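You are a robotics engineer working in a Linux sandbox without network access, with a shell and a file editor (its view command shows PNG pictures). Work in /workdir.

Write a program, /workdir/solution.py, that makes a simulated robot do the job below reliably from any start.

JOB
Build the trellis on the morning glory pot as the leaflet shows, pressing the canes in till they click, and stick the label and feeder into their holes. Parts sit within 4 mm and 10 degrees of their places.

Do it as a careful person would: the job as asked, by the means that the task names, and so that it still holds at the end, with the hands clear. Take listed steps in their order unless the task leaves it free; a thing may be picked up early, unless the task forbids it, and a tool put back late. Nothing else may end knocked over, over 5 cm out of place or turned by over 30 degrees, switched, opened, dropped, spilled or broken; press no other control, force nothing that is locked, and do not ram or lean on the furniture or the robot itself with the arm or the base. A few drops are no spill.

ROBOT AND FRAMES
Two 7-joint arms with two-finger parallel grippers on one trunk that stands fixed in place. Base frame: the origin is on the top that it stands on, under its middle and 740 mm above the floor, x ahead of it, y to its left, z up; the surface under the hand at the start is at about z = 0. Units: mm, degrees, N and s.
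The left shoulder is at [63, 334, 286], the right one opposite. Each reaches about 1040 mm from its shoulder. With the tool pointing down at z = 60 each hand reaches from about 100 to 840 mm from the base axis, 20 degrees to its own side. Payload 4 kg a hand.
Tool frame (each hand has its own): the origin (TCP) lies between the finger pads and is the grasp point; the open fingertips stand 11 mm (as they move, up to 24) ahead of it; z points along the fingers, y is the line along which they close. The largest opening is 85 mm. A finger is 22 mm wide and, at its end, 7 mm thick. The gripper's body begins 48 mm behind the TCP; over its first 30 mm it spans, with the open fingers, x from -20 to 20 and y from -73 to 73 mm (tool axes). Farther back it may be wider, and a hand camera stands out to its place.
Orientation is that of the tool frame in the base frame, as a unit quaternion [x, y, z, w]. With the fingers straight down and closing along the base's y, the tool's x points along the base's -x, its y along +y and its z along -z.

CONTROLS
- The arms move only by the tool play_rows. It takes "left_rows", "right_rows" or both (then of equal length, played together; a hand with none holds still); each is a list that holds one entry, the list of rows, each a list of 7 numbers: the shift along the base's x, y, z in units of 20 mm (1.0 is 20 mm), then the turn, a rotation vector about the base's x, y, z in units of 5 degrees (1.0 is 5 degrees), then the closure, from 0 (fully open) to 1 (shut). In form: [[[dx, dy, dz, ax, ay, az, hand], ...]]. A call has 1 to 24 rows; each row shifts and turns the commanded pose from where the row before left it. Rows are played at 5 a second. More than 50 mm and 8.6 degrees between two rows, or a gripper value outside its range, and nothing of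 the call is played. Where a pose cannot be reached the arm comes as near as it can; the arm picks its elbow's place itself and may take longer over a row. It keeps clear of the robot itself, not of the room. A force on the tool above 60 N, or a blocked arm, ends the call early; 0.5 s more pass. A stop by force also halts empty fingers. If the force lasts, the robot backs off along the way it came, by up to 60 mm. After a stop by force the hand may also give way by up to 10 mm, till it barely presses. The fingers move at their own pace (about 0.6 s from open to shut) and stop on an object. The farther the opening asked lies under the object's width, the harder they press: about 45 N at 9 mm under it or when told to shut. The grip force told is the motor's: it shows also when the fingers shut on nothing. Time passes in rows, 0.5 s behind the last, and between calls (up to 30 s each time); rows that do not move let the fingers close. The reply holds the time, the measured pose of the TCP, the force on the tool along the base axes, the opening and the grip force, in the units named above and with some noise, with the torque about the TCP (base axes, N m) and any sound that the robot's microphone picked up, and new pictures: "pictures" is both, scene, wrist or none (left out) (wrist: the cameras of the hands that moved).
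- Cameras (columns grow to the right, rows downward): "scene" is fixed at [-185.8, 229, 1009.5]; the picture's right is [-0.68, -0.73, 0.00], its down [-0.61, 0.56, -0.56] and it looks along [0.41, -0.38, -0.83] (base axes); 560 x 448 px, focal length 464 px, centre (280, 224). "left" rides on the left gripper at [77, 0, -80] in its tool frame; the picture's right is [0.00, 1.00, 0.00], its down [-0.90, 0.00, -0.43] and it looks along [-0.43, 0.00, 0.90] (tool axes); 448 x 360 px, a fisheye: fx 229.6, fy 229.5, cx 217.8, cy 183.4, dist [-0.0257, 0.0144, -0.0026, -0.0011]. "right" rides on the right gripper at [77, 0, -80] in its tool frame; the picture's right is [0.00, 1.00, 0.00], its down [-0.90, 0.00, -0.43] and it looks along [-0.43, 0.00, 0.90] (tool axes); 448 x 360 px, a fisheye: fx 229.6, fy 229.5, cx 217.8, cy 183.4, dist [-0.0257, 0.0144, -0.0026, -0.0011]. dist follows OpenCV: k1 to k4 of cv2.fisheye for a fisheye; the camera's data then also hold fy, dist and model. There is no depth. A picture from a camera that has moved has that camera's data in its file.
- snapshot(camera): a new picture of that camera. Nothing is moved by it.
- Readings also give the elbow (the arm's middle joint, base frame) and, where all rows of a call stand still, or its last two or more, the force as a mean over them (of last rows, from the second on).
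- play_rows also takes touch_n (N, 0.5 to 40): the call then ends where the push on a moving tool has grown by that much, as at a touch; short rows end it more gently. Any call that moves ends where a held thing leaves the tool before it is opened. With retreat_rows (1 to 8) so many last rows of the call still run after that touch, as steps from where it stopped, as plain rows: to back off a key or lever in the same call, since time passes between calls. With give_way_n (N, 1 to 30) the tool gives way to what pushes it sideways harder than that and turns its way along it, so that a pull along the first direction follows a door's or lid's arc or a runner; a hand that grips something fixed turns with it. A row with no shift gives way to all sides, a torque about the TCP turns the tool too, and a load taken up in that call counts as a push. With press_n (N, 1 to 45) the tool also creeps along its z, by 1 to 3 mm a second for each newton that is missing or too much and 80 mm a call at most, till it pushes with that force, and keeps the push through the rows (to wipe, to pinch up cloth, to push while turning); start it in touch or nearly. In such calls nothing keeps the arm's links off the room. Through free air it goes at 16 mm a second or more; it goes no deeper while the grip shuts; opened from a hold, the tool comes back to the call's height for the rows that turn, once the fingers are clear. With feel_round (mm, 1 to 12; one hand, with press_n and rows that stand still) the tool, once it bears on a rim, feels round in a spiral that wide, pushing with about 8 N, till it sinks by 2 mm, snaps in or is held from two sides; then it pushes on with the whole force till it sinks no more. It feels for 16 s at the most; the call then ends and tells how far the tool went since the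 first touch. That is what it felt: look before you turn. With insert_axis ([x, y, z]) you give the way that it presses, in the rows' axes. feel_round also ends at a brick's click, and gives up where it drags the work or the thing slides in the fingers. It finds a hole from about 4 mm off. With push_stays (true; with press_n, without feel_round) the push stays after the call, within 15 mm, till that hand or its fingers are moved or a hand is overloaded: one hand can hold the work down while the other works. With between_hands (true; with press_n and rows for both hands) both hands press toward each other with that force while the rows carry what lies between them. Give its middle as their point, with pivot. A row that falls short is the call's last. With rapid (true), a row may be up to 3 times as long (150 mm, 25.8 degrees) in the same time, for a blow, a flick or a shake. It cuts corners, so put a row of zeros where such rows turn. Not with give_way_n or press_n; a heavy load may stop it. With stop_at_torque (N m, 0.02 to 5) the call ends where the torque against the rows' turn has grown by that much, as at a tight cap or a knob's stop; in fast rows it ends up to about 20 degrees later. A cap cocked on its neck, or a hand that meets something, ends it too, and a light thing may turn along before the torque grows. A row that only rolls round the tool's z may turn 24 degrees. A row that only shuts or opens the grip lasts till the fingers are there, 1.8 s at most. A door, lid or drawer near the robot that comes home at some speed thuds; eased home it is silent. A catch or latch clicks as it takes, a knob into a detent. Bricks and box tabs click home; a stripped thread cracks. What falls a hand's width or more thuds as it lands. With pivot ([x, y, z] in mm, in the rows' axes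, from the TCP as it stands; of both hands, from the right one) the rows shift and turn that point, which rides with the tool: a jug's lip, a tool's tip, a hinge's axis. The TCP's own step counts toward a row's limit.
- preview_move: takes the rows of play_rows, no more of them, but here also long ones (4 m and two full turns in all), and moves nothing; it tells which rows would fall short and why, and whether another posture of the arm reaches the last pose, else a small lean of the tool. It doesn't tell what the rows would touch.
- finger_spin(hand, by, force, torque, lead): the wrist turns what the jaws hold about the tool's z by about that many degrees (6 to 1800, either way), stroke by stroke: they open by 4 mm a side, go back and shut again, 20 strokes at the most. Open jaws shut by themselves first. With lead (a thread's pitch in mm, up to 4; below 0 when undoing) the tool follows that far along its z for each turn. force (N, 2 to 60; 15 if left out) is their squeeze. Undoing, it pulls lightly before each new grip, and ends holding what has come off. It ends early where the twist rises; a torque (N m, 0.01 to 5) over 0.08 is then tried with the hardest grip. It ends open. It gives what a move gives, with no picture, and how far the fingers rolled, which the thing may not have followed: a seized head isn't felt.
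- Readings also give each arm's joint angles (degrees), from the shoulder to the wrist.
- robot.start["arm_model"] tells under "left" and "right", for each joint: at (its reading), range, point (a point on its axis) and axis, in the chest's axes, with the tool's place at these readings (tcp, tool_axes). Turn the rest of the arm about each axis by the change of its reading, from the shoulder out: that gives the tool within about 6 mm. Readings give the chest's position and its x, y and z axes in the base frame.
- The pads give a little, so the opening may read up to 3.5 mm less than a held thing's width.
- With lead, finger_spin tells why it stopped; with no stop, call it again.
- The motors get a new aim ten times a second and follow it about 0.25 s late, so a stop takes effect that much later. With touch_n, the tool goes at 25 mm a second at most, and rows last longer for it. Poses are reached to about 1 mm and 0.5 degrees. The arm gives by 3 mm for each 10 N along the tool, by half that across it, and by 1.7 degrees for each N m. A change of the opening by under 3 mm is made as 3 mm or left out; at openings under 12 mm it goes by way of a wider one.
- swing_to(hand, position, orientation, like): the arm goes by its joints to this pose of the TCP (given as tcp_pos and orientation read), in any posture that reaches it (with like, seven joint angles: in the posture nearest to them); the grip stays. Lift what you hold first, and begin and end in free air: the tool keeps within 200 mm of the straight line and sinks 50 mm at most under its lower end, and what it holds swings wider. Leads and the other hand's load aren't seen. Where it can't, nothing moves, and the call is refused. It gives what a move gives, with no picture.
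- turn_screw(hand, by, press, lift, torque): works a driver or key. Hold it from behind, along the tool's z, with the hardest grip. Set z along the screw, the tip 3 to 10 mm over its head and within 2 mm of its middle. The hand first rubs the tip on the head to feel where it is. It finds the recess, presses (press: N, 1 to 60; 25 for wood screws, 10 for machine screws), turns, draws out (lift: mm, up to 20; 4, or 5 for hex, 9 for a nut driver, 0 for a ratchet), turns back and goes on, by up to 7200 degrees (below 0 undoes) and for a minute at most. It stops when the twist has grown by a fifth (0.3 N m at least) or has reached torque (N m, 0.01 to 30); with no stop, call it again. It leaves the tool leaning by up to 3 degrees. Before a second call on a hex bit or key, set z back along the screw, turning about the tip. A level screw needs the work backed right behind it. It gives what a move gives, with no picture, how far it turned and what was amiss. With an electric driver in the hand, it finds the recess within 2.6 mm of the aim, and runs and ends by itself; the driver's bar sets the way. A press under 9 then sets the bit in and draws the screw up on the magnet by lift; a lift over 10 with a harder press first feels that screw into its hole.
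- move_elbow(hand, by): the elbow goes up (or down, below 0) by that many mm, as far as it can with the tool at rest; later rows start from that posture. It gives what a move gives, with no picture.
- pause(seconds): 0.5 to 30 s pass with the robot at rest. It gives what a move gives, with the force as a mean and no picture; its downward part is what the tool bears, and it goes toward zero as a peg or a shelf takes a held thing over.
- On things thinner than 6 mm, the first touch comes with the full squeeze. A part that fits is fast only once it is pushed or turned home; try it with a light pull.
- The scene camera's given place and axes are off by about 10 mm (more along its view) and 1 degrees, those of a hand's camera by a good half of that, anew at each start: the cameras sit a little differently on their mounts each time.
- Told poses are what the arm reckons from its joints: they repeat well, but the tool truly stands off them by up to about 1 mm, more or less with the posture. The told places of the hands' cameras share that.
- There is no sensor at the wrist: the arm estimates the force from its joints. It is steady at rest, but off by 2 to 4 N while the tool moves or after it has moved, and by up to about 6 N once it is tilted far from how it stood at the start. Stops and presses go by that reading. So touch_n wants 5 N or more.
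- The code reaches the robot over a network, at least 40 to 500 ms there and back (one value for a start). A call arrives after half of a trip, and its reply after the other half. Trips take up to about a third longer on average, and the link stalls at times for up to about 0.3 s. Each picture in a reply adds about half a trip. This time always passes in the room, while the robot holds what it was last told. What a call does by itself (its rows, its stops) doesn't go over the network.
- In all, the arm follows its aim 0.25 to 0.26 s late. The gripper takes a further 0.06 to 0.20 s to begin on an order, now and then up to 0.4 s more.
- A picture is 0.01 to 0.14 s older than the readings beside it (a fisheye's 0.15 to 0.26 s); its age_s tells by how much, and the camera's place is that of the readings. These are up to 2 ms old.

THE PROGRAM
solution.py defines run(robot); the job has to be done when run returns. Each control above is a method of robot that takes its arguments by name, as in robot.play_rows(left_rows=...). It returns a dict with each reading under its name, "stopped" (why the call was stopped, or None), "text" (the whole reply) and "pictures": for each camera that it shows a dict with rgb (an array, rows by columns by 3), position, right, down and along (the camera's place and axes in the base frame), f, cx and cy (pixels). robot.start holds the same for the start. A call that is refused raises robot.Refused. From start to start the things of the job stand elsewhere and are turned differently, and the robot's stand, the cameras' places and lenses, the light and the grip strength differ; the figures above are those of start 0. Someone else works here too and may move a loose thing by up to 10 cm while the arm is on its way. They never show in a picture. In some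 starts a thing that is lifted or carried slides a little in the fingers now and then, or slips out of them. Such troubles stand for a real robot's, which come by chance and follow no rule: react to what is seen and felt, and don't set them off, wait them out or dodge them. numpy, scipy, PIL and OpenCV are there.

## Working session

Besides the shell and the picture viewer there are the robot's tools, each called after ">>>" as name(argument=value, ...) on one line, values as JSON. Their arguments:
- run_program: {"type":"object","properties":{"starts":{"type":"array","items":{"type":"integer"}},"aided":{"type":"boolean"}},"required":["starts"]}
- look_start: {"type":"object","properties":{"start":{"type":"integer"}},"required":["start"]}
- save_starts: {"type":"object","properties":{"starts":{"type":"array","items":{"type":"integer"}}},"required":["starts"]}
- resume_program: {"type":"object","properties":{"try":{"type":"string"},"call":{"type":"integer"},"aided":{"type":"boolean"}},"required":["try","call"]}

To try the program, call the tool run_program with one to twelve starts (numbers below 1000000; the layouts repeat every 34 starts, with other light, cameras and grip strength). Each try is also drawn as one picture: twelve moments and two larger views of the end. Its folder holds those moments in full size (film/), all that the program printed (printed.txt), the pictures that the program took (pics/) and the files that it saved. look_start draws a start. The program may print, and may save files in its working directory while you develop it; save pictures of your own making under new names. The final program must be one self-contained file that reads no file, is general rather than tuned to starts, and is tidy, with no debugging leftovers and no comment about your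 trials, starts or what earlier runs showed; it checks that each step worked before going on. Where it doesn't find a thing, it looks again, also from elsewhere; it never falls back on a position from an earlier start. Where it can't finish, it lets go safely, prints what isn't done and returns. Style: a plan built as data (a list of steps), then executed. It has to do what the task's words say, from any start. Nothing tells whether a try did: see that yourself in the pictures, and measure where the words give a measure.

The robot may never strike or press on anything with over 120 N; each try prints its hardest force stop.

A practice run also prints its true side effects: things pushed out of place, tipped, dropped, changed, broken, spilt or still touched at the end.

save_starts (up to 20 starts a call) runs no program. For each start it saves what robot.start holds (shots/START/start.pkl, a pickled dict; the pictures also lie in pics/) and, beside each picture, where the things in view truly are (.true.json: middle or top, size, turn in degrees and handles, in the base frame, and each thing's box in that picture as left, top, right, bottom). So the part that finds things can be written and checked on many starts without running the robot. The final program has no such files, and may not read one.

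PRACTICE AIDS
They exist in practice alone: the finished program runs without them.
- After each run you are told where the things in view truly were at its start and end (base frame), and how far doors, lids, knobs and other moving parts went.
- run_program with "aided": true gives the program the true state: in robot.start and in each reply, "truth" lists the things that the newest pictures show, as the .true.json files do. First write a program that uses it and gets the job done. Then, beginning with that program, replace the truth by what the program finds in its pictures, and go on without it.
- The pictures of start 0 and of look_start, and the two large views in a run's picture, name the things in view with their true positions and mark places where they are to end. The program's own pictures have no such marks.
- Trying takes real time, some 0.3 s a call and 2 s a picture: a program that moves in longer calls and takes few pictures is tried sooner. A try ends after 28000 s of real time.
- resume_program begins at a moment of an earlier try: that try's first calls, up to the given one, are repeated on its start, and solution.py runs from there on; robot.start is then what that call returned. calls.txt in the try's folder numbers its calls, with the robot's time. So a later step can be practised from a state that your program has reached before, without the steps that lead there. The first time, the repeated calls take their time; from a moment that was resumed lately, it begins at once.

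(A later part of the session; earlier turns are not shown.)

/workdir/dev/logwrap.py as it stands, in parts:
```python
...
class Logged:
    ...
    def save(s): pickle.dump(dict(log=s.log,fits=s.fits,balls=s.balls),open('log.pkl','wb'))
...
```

>>> run_program(starts=[300,301,302,303,304,305,306,307,308,309,310,311])

```text
start 300: the program ran to its end; ended at 1075 s after 534 calls; force stops 0; side effects: none; picture: runs/051_start300/film.png
truly, at the start (base frame, mm): yellow hoop middle [327.0, -120.0, 6.0], turned -86.0 degrees; red hoop middle [593.0, -306.0, 6.0], turned 160.0 degrees; plant label middle [631.0, 59.0, 51.0], turned -109.0 degrees; plant feeder middle [611.0, 1.0, 62.0], turned -109.0 degrees; green cane middle [261.0, 384.0, 17.0], turned 150.0 degrees; green cane middle [298.0, 363.0, 17.0], turned -30.0 degrees; green cane middle [336.0, 341.0, 17.0], turned -30.0 degrees; green cane middle [374.0, 319.0, 17.0], turned -30.0 degrees; morning glory pot middle [405.0, 90.0, 106.0], turned -90.0 degrees; trellis leaflet middle [613.0, 442.0, 133.0], turned -91.0 degrees; label block middle [621.0, 31.0, 18.0], turned -109.0 degrees; cane rest middle [316.0, 350.0, 8.0], turned -120.0 degrees
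truly, at the end (base frame, mm): yellow hoop middle [401.0, 89.0, 226.0], turned -175.0 degrees; red hoop middle [402.0, 89.0, 346.0], turned -85.0 degrees; plant label middle [357.0, 105.0, 115.0], turned -85.0 degrees; plant feeder middle [381.0, 51.0, 126.0], turned -168.0 degrees; green cane middle [473.0, 28.0, 223.0], turned 105.0 degrees; green cane middle [329.0, 149.0, 223.0], turned -67.0 degrees; green cane middle [461.0, 161.0, 223.0], turned -58.0 degrees; green cane middle [341.0, 17.0, 223.0], turned 123.0 degrees
The trellis is built.

start 301: the program ran to its end; ended at 1303 s after 563 calls; force stops 0; side effects: none; picture: runs/051_start301/film.png
truly, at the start (base frame, mm): yellow hoop middle [296.0, -417.0, 6.0], turned -84.0 degrees; red hoop middle [591.0, -559.0, 6.0], turned -121.0 degrees; plant label middle [565.0, -238.0, 51.0], turned -108.0 degrees; plant feeder middle [545.0, -297.0, 62.0], turned -108.0 degrees; green cane middle [169.0, 114.0, 17.0], turned 158.0 degrees; green cane middle [208.0, 98.0, 17.0], turned -22.0 degrees; green cane middle [249.0, 82.0, 17.0], turned -22.0 degrees; green cane middle [290.0, 66.0, 17.0], turned -22.0 degrees; trellis leaflet middle [542.0, 180.0, 133.0], turned -93.0 degrees; morning glory pot middle [405.0, -210.0, 106.0], turned -90.0 degrees; label block middle [555.0, -267.0, 18.0], turned -108.0 degrees; cane rest middle [228.0, 88.0, 8.0], turned -112.0 degrees
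truly, at the end (base frame, mm): yellow hoop middle [405.0, -210.0, 226.0], turned -179.0 degrees; red hoop middle [405.0, -210.0, 346.0], turned 1.0 degrees; plant label middle [363.0, -190.0, 115.0], turned -90.0 degrees; plant feeder middle [381.0, -246.0, 126.0], turned -141.0 degrees; green cane middle [338.0, -144.0, 223.0], turned -82.0 degrees; green cane middle [471.0, -143.0, 223.0], turned -78.0 degrees; green cane middle [339.0, -277.0, 223.0], turned 88.0 degrees; green cane middle [472.0, -276.0, 223.0], turned 90.0 degrees
The trellis is built.

start 302: the program ran to its end; ended at 1053 s after 587 calls; force stops 0; side effects: none; picture: runs/051_start302/film.png
truly, at the start (base frame, mm): yellow hoop middle [268.0, -90.0, 6.0], turned -160.0 degrees; red hoop middle [568.0, -209.0, 6.0], turned 180.0 degrees; plant label middle [545.0, 8.0, 51.0], turned -85.0 degrees; plant feeder middle [550.0, -53.0, 62.0], turned -85.0 degrees; green cane middle [309.0, 406.0, 17.0], turned 179.0 degrees; green cane middle [351.0, 405.0, 17.0], turned -1.0 degrees; green cane middle [395.0, 404.0, 17.0], turned -1.0 degrees; green cane middle [439.0, 403.0, 17.0], turned -1.0 degrees; morning glory pot middle [405.0, 140.0, 106.0], turned -90.0 degrees; label block middle [548.0, -22.0, 18.0], turned -85.0 degrees; trellis leaflet middle [595.0, 477.0, 133.0], turned -91.0 degrees; cane rest middle [374.0, 402.0, 8.0], turned -91.0 degrees
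truly, at the end (base frame, mm): yellow hoop middle [405.0, 140.0, 226.0], turned -179.0 degrees; red hoop middle [404.0, 140.0, 346.0], turned -179.0 degrees; plant label middle [363.0, 160.0, 115.0], turned -89.0 degrees; plant feeder middle [382.0, 104.0, 126.0], turned 122.0 degrees; green cane middle [338.0, 206.0, 223.0], turned -88.0 degrees; green cane middle [472.0, 74.0, 223.0], turned -36.0 degrees; green cane middle [339.0, 73.0, 223.0], turned -91.0 degrees; green cane middle [471.0, 207.0, 223.0], turned -59.0 degrees
The trellis is built.

start 303: the program ran to its end; ended at 1204 s after 548 calls; force stops 0; side effects: none; picture: runs/051_start303/film.png
truly, at the start (base frame, mm): yellow hoop middle [206.0, -129.0, 6.0], turned 10.0 degrees; red hoop middle [552.0, -224.0, 6.0], turned -3.0 degrees; plant label middle [574.0, -17.0, 51.0], turned -121.0 degrees; plant feeder middle [542.0, -70.0, 62.0], turned -121.0 degrees; green cane middle [347.0, 408.0, 17.0], turned -175.0 degrees; green cane middle [389.0, 411.0, 17.0], turned 5.0 degrees; green cane middle [433.0, 415.0, 17.0], turned 5.0 degrees; green cane middle [476.0, 419.0, 17.0], turned 5.0 degrees; morning glory pot middle [405.0, 90.0, 106.0], turned -90.0 degrees; cane rest middle [412.0, 411.0, 8.0], turned -85.0 degrees; trellis leaflet middle [630.0, 286.0, 133.0], turned -92.0 degrees; label block middle [558.0, -43.0, 18.0], turned -121.0 degrees
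truly, at the end (base frame, mm): yellow hoop middle [405.0, 90.0, 226.0], turned 1.0 degrees; red hoop middle [405.0, 90.0, 346.0], turned 90.0 degrees; plant label middle [362.0, 111.0, 115.0], turned 90.0 degrees; plant feeder middle [381.0, 55.0, 126.0], turned -169.0 degrees; green cane middle [338.0, 157.0, 223.0], turned -87.0 degrees; green cane middle [471.0, 157.0, 223.0], turned -76.0 degrees; green cane middle [339.0, 24.0, 223.0], turned -90.0 degrees; green cane middle [472.0, 24.0, 223.0], turned -75.0 degrees
The trellis is built.

start 304: the program ran to its end; ended at 1049 s after 543 calls; force stops 0; side effects: none; picture: runs/051_start304/film.png
truly, at the start (base frame, mm): yellow hoop middle [327.0, -181.0, 6.0], turned -87.0 degrees; red hoop middle [596.0, -214.0, 6.0], turned -97.0 degrees; plant label middle [576.0, -6.0, 51.0], turned -53.0 degrees; plant feeder middle [613.0, -56.0, 62.0], turned -53.0 degrees; green cane middle [261.0, 450.0, 17.0], turned 157.0 degrees; green cane middle [300.0, 434.0, 17.0], turned -23.0 degrees; green cane middle [340.0, 417.0, 17.0], turned -23.0 degrees; green cane middle [381.0, 400.0, 17.0], turned -23.0 degrees; morning glory pot middle [405.0, 90.0, 106.0], turned -90.0 degrees; label block middle [594.0, -30.0, 18.0], turned -53.0 degrees; trellis leaflet middle [609.0, 320.0, 133.0], turned -89.0 degrees; cane rest middle [320.0, 422.0, 8.0], turned -113.0 degrees
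truly, at the end (base frame, mm): yellow hoop middle [408.0, 91.0, 226.0], turned -176.0 degrees; red hoop middle [407.0, 91.0, 346.0], turned 4.0 degrees; plant label middle [364.0, 109.0, 115.0], turned -86.0 degrees; plant feeder middle [386.0, 53.0, 126.0], turned -79.0 degrees; green cane middle [337.0, 153.0, 223.0], turned -81.0 degrees; green cane middle [478.0, 29.0, 223.0], turned 91.0 degrees; green cane middle [469.0, 162.0, 223.0], turned -44.0 degrees; green cane middle [345.0, 21.0, 223.0], turned 123.0 degrees
The trellis is built.

start 305: the program ran to its end; ended at 1056 s after 605 calls; force stops 0; side effects: none; picture: runs/051_start305/film.png
truly, at the start (base frame, mm): yellow hoop middle [327.0, -502.0, 6.0], turned -177.0 degrees; red hoop middle [605.0, -561.0, 6.0], turned 13.0 degrees; plant label middle [559.0, -293.0, 51.0], turned -69.0 degrees; plant feeder middle [581.0, -350.0, 62.0], turned -69.0 degrees; green cane middle [168.0, 102.0, 17.0], turned 149.0 degrees; green cane middle [204.0, 80.0, 17.0], turned -31.0 degrees; green cane middle [242.0, 58.0, 17.0], turned -31.0 degrees; green cane middle [280.0, 35.0, 17.0], turned -31.0 degrees; morning glory pot middle [405.0, -210.0, 106.0], turned -90.0 degrees; label block middle [570.0, -321.0, 18.0], turned -69.0 degrees; trellis leaflet middle [612.0, 135.0, 133.0], turned -92.0 degrees
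truly, at the end (base frame, mm): yellow hoop middle [405.0, -210.0, 226.0], turned 90.0 degrees; red hoop middle [405.0, -210.0, 346.0], turned 90.0 degrees; plant label middle [362.0, -190.0, 115.0], turned -90.0 degrees; plant feeder middle [383.0, -244.0, 126.0], turned -148.0 degrees; green cane middle [338.0, -144.0, 223.0], turned -97.0 degrees; green cane middle [471.0, -143.0, 223.0], turned -75.0 degrees; green cane middle [339.0, -277.0, 223.0], turned 105.0 degrees; green cane middle [472.0, -276.0, 223.0], turned -79.0 degrees
stick the label into its slot: the label has slid in the fingers, or the pot has shifted
thread the yellow hoop on the canes: the right arm was stopped: stopped (right hand): the held thing left the tool; the commanded pose is now the measured one
thread the red hoop on the tips: stopped in row 4 (right hand): the held thing left the tool; the commanded pose is now the measured one
The trellis is built.

start 306: the program ran to its end; ended at 1100 s after 595 calls; force stops 0; side effects: none; picture: runs/051_start306/film.png
truly, at the start (base frame, mm): yellow hoop middle [231.0, -464.0, 6.0], turned 179.0 degrees; red hoop middle [478.0, -571.0, 6.0], turned 86.0 degrees; plant label middle [507.0, -265.0, 51.0], turned -71.0 degrees; plant feeder middle [527.0, -323.0, 62.0], turned -71.0 degrees; green cane middle [199.0, 114.0, 17.0], turned 155.0 degrees; green cane middle [237.0, 96.0, 17.0], turned -25.0 degrees; green cane middle [277.0, 77.0, 17.0], turned -25.0 degrees; green cane middle [317.0, 58.0, 17.0], turned -25.0 degrees; trellis leaflet middle [520.0, 57.0, 133.0], turned -87.0 degrees; morning glory pot middle [305.0, -210.0, 106.0], turned -90.0 degrees; label block middle [517.0, -293.0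, 18.0], turned -71.0 degrees; cane rest middle [257.0, 84.0, 8.0], turned -115.0 degrees
truly, at the end (base frame, mm): yellow hoop middle [305.0, -211.0, 226.0], turned 89.0 degrees; red hoop middle [305.0, -211.0, 346.0], turned 179.0 degrees; plant label middle [263.0, -190.0, 115.0], turned -91.0 degrees; plant feeder middle [281.0, -246.0, 126.0], turned 58.0 degrees; green cane middle [240.0, -143.0, 223.0], turned -98.0 degrees; green cane middle [238.0, -276.0, 223.0], turned 117.0 degrees; green cane middle [373.0, -145.0, 223.0], turned -92.0 degrees; green cane middle [371.0, -278.0, 223.0], turned -74.0 degrees
The trellis is built.

start 307: the program ran to its end; ended at 1212 s after 597 calls; force stops 0; side effects: none; picture: runs/051_start307/film.png
truly, at the start (base frame, mm): yellow hoop middle [252.0, -212.0, 6.0], turned 18.0 degrees; red hoop middle [527.0, -224.0, 6.0], turned -148.0 degrees; plant label middle [571.0, 65.0, 51.0], turned -71.0 degrees; plant feeder middle [591.0, 6.0, 62.0], turned -71.0 degrees; green cane middle [259.0, 377.0, 17.0], turned 180.0 degrees; green cane middle [301.0, 377.0, 17.0], turned 0.0 degrees; green cane middle [345.0, 377.0, 17.0], turned 0.0 degrees; green cane middle [389.0, 377.0, 17.0], turned 0.0 degrees; trellis leaflet middle [561.0, 475.0, 133.0], turned -81.0 degrees; morning glory pot middle [355.0, 90.0, 106.0], turned -90.0 degrees; cane rest middle [324.0, 374.0, 8.0], turned -90.0 degrees; label block middle [581.0, 36.0, 18.0], turned -71.0 degrees
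truly, at the end (base frame, mm): yellow hoop middle [355.0, 91.0, 226.0], turned -91.0 degrees; red hoop middle [355.0, 90.0, 346.0], turned -91.0 degrees; plant label middle [312.0, 112.0, 115.0], turned -91.0 degrees; plant feeder middle [328.0, 56.0, 126.0], turned -151.0 degrees; green cane middle [289.0, 158.0, 223.0], turned -103.0 degrees; green cane middle [422.0, 156.0, 223.0], turned -45.0 degrees; green cane middle [287.0, 25.0, 223.0], turned 134.0 degrees; green cane middle [420.0, 23.0, 223.0], turned -79.0 degrees
thread the yellow hoop on the canes: the yellow is not where it was seen
The trellis is built.

start 308: the program ran to its end; ended at 1073 s after 578 calls; force stops 0; side effects: none; picture: runs/051_start308/film.png
truly, at the start (base frame, mm): yellow hoop middle [312.0, -466.0, 6.0], turned -81.0 degrees; red hoop middle [550.0, -610.0, 6.0], turned -9.0 degrees; plant label middle [525.0, -349.0, 51.0], turned -70.0 degrees; plant feeder middle [546.0, -408.0, 62.0], turned -70.0 degrees; green cane middle [151.0, 81.0, 17.0], turned 173.0 degrees; green cane middle [192.0, 76.0, 17.0], turned -7.0 degrees; green cane middle [236.0, 71.0, 17.0], turned -7.0 degrees; green cane middle [280.0, 65.0, 17.0], turned -7.0 degrees; trellis leaflet middle [547.0, 151.0, 133.0], turned -97.0 degrees; label block middle [535.0, -378.0, 18.0], turned -70.0 degrees; morning glory pot middle [405.0, -210.0, 106.0], turned -90.0 degrees
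truly, at the end (base frame, mm): yellow hoop middle [405.0, -211.0, 226.0], turned -180.0 degrees; red hoop middle [405.0, -210.0, 346.0], turned 1.0 degrees; plant label middle [363.0, -190.0, 115.0], turned -88.0 degrees; plant feeder middle [382.0, -246.0, 126.0], turned -150.0 degrees; green cane middle [472.0, -277.0, 223.0], turned 82.0 degrees; green cane middle [338.0, -144.0, 223.0], turned -105.0 degrees; green cane middle [471.0, -144.0, 223.0], turned -88.0 degrees; green cane middle [339.0, -277.0, 223.0], turned 105.0 degrees
press cane 3 into its socket: the cane 3 has slid in the fingers, or the pot has shifted
The trellis is built.

start 309: the program ran to its end; ended at 999 s after 566 calls; force stops 0; side effects: none; picture: runs/051_start309/film.png
truly, at the start (base frame, mm): yellow hoop middle [177.0, -683.0, 6.0], turned 108.0 degrees; red hoop middle [562.0, -1010.0, 6.0], turned 139.0 degrees; plant label middle [547.0, -748.0, 51.0], turned -116.0 degrees; plant feeder middle [520.0, -803.0, 62.0], turned -116.0 degrees; green cane middle [210.0, -346.0, 17.0], turned -172.0 degrees; green cane middle [251.0, -340.0, 17.0], turned 8.0 degrees; green cane middle [295.0, -334.0, 17.0], turned 8.0 degrees; green cane middle [338.0, -327.0, 17.0], turned 8.0 degrees; morning glory pot middle [405.0, -610.0, 106.0], turned -90.0 degrees; cane rest middle [274.0, -339.0, 8.0], turned -82.0 degrees; label block middle [534.0, -775.0, 18.0], turned -116.0 degrees; trellis leaflet middle [598.0, -263.0, 133.0], turned -77.0 degrees
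truly, at the end (base frame, mm): yellow hoop middle [406.0, -610.0, 226.0], turned 90.0 degrees; red hoop middle [406.0, -610.0, 346.0], turned -180.0 degrees; plant label middle [364.0, -591.0, 115.0], turned -90.0 degrees; plant feeder middle [382.0, -646.0, 126.0], turned -60.0 degrees; green cane middle [339.0, -544.0, 223.0], turned 31.0 degrees; green cane middle [472.0, -543.0, 223.0], turned 60.0 degrees; green cane middle [340.0, -677.0, 223.0], turned 30.0 degrees; green cane middle [473.0, -676.0, 223.0], turned 26.0 degrees
The trellis is built.

start 310: the program ran to its end; ended at 1210 s after 704 calls; force stops 0; side effects: none; picture: runs/051_start310/film.png
truly, at the start (base frame, mm): yellow hoop middle [170.0, -741.0, 6.0], turned 122.0 degrees; red hoop middle [498.0, -949.0, 6.0], turned -70.0 degrees; plant label middle [658.0, -611.0, 51.0], turned -124.0 degrees; plant feeder middle [623.0, -662.0, 62.0], turned -124.0 degrees; green cane middle [184.0, -300.0, 17.0], turned -177.0 degrees; green cane middle [226.0, -298.0, 17.0], turned 3.0 degrees; green cane middle [270.0, -296.0, 17.0], turned 3.0 degrees; green cane middle [314.0, -294.0, 17.0], turned 3.0 degrees; morning glory pot middle [405.0, -610.0, 106.0], turned -90.0 degrees; trellis leaflet middle [572.0, -278.0, 133.0], turned -75.0 degrees; cane rest middle [249.0, -300.0, 8.0], turned -87.0 degrees; label block middle [641.0, -636.0, 18.0], turned -124.0 degrees
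truly, at the end (base frame, mm): yellow hoop middle [402.0, -613.0, 226.0], turned 4.0 degrees; red hoop middle [403.0, -613.0, 346.0], turned 4.0 degrees; plant label middle [357.0, -596.0, 115.0], turned 94.0 degrees; plant feeder middle [381.0, -650.0, 126.0], turned -92.0 degrees; green cane middle [331.0, -551.0, 223.0], turned 49.0 degrees; green cane middle [473.0, -675.0, 223.0], turned 60.0 degrees; green cane middle [464.0, -542.0, 223.0], turned 64.0 degrees; green cane middle [340.0, -683.0, 223.0], turned 55.0 degrees
press cane 3 into its socket: the cane 3 doesn't go in
thread the red hoop on the tips: the red has slid in the fingers, or the pot has shifted
The trellis is built.

start 311: the program ran to its end; ended at 993 s after 541 calls; force stops 0; side effects: none; picture: runs/051_start311/film.png
truly, at the start (base frame, mm): yellow hoop middle [314.0, -155.0, 6.0], turned 2.0 degrees; red hoop middle [603.0, -333.0, 6.0], turned -93.0 degrees; plant label middle [529.0, -92.0, 51.0], turned -107.0 degrees; plant feeder middle [510.0, -151.0, 62.0], turned -107.0 degrees; green cane middle [233.0, 323.0, 17.0], turned -173.0 degrees; green cane middle [275.0, 328.0, 17.0], turned 7.0 degrees; green cane middle [319.0, 334.0, 17.0], turned 7.0 degrees; green cane middle [362.0, 340.0, 17.0], turned 7.0 degrees; label block middle [520.0, -120.0, 18.0], turned -107.0 degrees; morning glory pot middle [405.0, 90.0, 106.0], turned -90.0 degrees; trellis leaflet middle [568.0, 474.0, 133.0], turned -83.0 degrees; cane rest middle [298.0, 329.0, 8.0], turned -83.0 degrees
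truly, at the end (base frame, mm): yellow hoop middle [405.0, 90.0, 226.0], turned -90.0 degrees; red hoop middle [405.0, 90.0, 346.0], turned 1.0 degrees; plant label middle [363.0, 110.0, 115.0], turned -91.0 degrees; plant feeder middle [381.0, 54.0, 126.0], turned 173.0 degrees; green cane middle [338.0, 156.0, 223.0], turned -88.0 degrees; green cane middle [339.0, 23.0, 223.0], turned 119.0 degrees; green cane middle [472.0, 24.0, 223.0], turned 102.0 degrees; green cane middle [471.0, 157.0, 223.0], turned -78.0 degrees
The trellis is built.
```

```bash
cd /workdir; cp cand_051.py good_051.py; cat > dev/judge.py <<'EOF'
import numpy as np,sys
def judge(s,pot0,Y,R,L,ly,F,C):
    C=np.array(C,float); c=C.mean(0); a=np.mean([(np.degrees(np.arctan2(*(p-c)[::-1]))%90)-45 for p in C]); t=np.radians(a); M=np.array([[np.cos(t),np.sin(t)],[-np.sin(t),np.cos(t)]])
    o=lambda p,n:np.linalg.norm(M@(np.array(p)-c)-n)
    cane=max(o(p,66.47*np.sign(M@(p-c))) for p in C)
    print(s,f'pot moved {np.linalg.norm(c-pot0):.1f} mm {a:+.1f} deg | canes {cane:.1f} yellow {o(Y,0):.1f} red {o(R,0):.1f} label {o(L,(-42,20)):.1f} ({(ly-a)%180-90:+.0f} deg) feeder {o(F,(-24,-36)):.1f}')
if __name__=='__main__':
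  for r in [(300,(405,90),(401,89),(402,89),(357,105),-85,(381,51),[(473,28),(329,149),(461,161),(341,17)]),
(301,(405,-210),(405,-210),(405,-210),(363,-190),-90,(381,-246),[(338,-144),(471,-143),(339,-277),(472,-276)]),
(302,(405,140),(405,140),(404,140),(363,160),-89,(382,104),[(338,206),(472,74),(339,73),(471,207)]),
(303,(405,90),(405,90),(405,90),(362,111),90,(381,55),[(338,157),(471,157),(339,24),(472,24)]),
(304,(405,90),(408,91),(407,91),(364,109),-86,(386,53),[(337,153),(478,29),(469,162),(345,21)]),
(305,(405,-210),(405,-210),(405,-210),(362,-190),-90,(383,-244),[(338,-144),(471,-143),(339,-277),(472,-276)]),
(306,(305,-210),(305,-211),(305,-211),(263,-190),-91,(281,-246),[(240,-143),(238,-276),(373,-145),(371,-278)]),
(307,(355,90),(355,91),(355,90),(312,112),-91,(328,56),[(289,158),(422,156),(287,25),(420,23)]),
(308,(405,-210),(405,-211),(405,-210),(363,-190),-88,(382,-246),[(472,-277),(338,-144),(471,-144),(339,-277)]),
(309,(405,-610),(406,-610),(406,-610),(364,-591),-90,(382,-646),[(339,-544),(472,-543),(340,-677),(473,-676)]),
(310,(405,-610),(402,-613),(403,-613),(357,-596),94,(381,-650),[(331,-551),(473,-675),(464,-542),(340,-683)]),
(311,(405,90),(405,90),(405,90),(363,110),-91,(381,54),[(338,156),(339,23),(472,24),(471,157)])]: judge(*r)
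EOF
python3 dev/judge.py; python3 - <<'EOF'
from PIL import Image,ImageDraw
import glob
W=Image.new('RGB',(4*400,3*320))
for i,d in enumerate(sorted(glob.glob('/workdir/runs/051_*'))):
    im=Image.open(sorted(glob.glob(d+'/film/*.png'))[-1]).convert('RGB').resize((400,320)); ImageDraw.Draw(im).text((4,4),d[-3:],fill=(255,0,0)); W.paste(im,(i%4*400,i//4*320))
W.save('/workdir/v/a.png')
EOF
```

```text
300 pot moved 4.2 mm +5.1 deg | canes 0.5 yellow 0.2 red 1.0 label 0.4 (-0 deg) feeder 0.8
301 pot moved 0.0 mm +0.4 deg | canes 0.0 yellow 0.0 red 0.0 label 0.3 (-0 deg) feeder 0.3
302 pot moved 0.0 mm +0.4 deg | canes 0.0 yellow 0.0 red 1.0 label 0.3 (+1 deg) feeder 0.8
303 pot moved 0.5 mm +0.2 deg | canes 0.4 yellow 0.5 red 0.5 label 1.1 (-0 deg) feeder 0.6
304 pot moved 2.6 mm +3.7 deg | canes 0.5 yellow 0.8 red 0.4 label 0.5 (+0 deg) feeder 0.9
305 pot moved 0.0 mm +0.4 deg | canes 0.0 yellow 0.0 red 0.0 label 0.9 (-0 deg) feeder 2.8
306 pot moved 0.7 mm -0.9 deg | canes 0.1 yellow 0.7 red 0.7 label 0.8 (-0 deg) feeder 0.1
307 pot moved 0.7 mm -0.9 deg | canes 0.1 yellow 0.7 red 0.7 label 1.2 (-0 deg) feeder 2.3
308 pot moved 0.5 mm +0.2 deg | canes 0.4 yellow 0.5 red 0.5 label 0.7 (+2 deg) feeder 1.0
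309 pot moved 1.0 mm +0.4 deg | canes 0.0 yellow 0.0 red 0.0 label 0.7 (-0 deg) feeder 0.3
310 pot moved 4.1 mm +3.8 deg | canes 0.4 yellow 0.2 red 1.0 label 1.8 (+0 deg) feeder 0.6
311 pot moved 0.0 mm +0.4 deg | canes 0.0 yellow 0.0 red 0.0 label 0.3 (-1 deg) feeder 0.3
```

View /workdir/v/a.png

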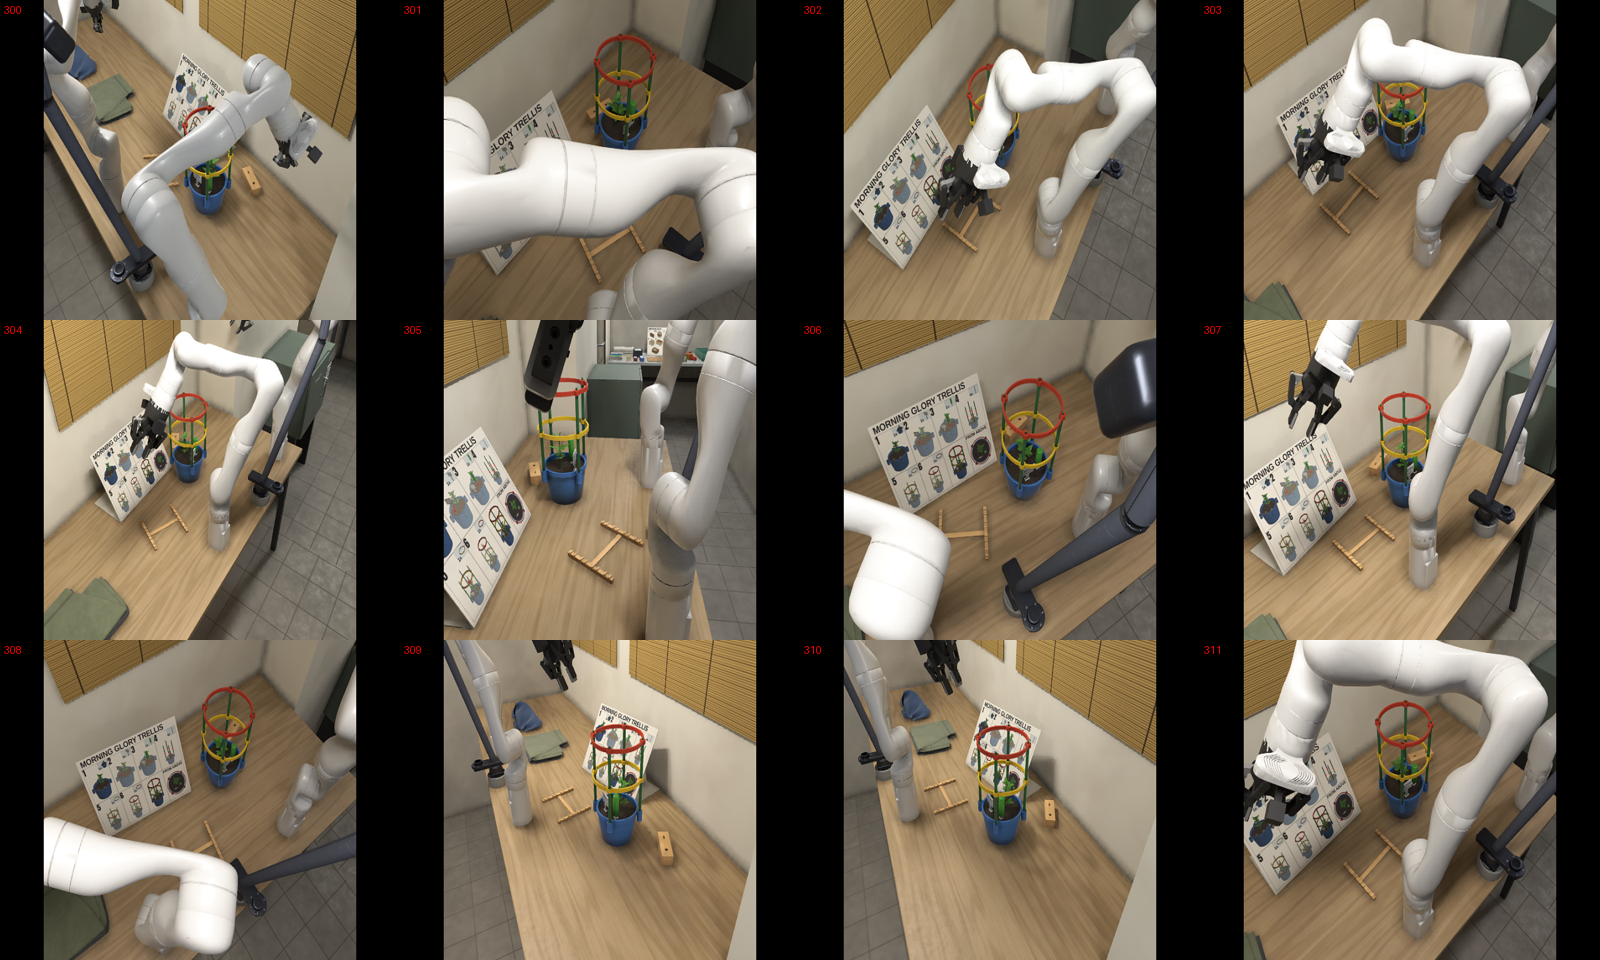

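```bash
cd /workdir && md5sum solution.py good_051.py && wc -l solution.py && python3 -m py_compile solution.py && echo compiled && grep -nE "open\(|np\.load|pickle|imread|imwrite|truth|\.save\(" solution.py; echo "grep rc $?"; grep -nE "^(import|from) " solution.py; tail -n 70 solution.py
```

```text
625b83f5c840a18a138910190c6ca39e  solution.py
625b83f5c840a18a138910190c6ca39e  good_051.py
1716 solution.py
compiled
grep rc 1
5:import copy
6:import itertools
7:from contextlib import suppress
8:from dataclasses import dataclass, replace
9:from functools import reduce
11:import cv2
12:import numpy as np
13:from scipy.sparse import csr_matrix
14:from scipy.sparse.csgraph import dijkstra
15:from scipy.spatial.transform import Rotation
            if hand.free_height > hand.pose[2, 3] + 3:
                hand.line(raised(hand.aim, 4))
                hand.feel_to(raised(hand.aim, hand.free_height - hand.aim[2, 3]))
        if cell.pot_astray:
            cell.search("pot", cell.things["pot"][:3, 3])

    def carry_back(self, hand):
        """Brings the held part over the place where it came from."""
        cell = self.cell
        cell.park(cell.other(hand))
        space = cell.work_space(hand, hand.span + ROOM_TO_RELEASE, hand.load)
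        cell.travel(hand, space.rank([(0, [raised(hand.source @ hand.grasp, height) for height in (LIFT, NEAR)])], hand.joints))

    def set_down(self, hand):
        """Lowers the held part onto whatever lies below."""
        hand.feel_to(raised(hand.aim, -hand.aim[2, 3]))
        self.let_go(hand)

    def withdraw(self):
        for hand in self.cell.hands:
            if hand.load:
                with suppress(NoWay):
                    self.carry_back(hand)
                self.set_down(hand)
        for hand in self.cell.hands:
            self.cell.park(hand)


@dataclass(frozen=True)
class Step:
    title: str
    action: object
    arguments: tuple = ()


PLAN = [
    Step("find the pot and the parts", Builder.survey),
    Step("stick the label into its slot", Builder.install, ("label", frame(LABEL_HOLE) @ shift(z=-HANDLING["label"].depth))),
    Step("stick the feeder into its hole", Builder.install, ("feeder", frame(FEEDER_HOLE) @ shift(z=-HANDLING["feeder"].depth))),
    *(Step(f"press cane {number} into its socket", Builder.install, (f"cane {number}", frame(corner(angle, SOCKET_FLOOR))))
      for number, angle in enumerate((315, 45, 225, 135), 1)),
    Step("thread the yellow hoop on the canes", Builder.install, ("yellow", shift(z=CANE_TOP - HANDLING["yellow"].depth))),
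    Step("push the yellow hoop down to the collars", Builder.push_down, ("yellow", SOCKET_FLOOR + CANE_COLLAR)),
    Step("thread the red hoop on the tips", Builder.install, ("red", shift(z=CANE_TOP - HANDLING["red"].depth))),
    Step("push the red hoop down to the shoulders", Builder.push_down, ("red", SOCKET_FLOOR + CANE_SHOULDER)),
    Step("take the hands clear", Builder.withdraw),
]


def carry_out(builder, step):
    """Tries a step until it has worked; tells whether it has."""
    for _ in range(ATTEMPTS):
        try:
            step.action(builder, *step.arguments)
            return True
        except SETBACKS as trouble:
            print(f"{step.title}: {trouble}")
            with suppress(*SETBACKS):
                builder.recover()
    return False


def run(robot):
    builder = Builder(robot)
    for number, step in enumerate(PLAN):
        if not carry_out(builder, step):
            carry_out(builder, PLAN[-1])
            print("Not done: " + "; ".join(left.title for left in PLAN[number:-1] or [step]) + ".")
            return
    print("The trellis is built.")
```

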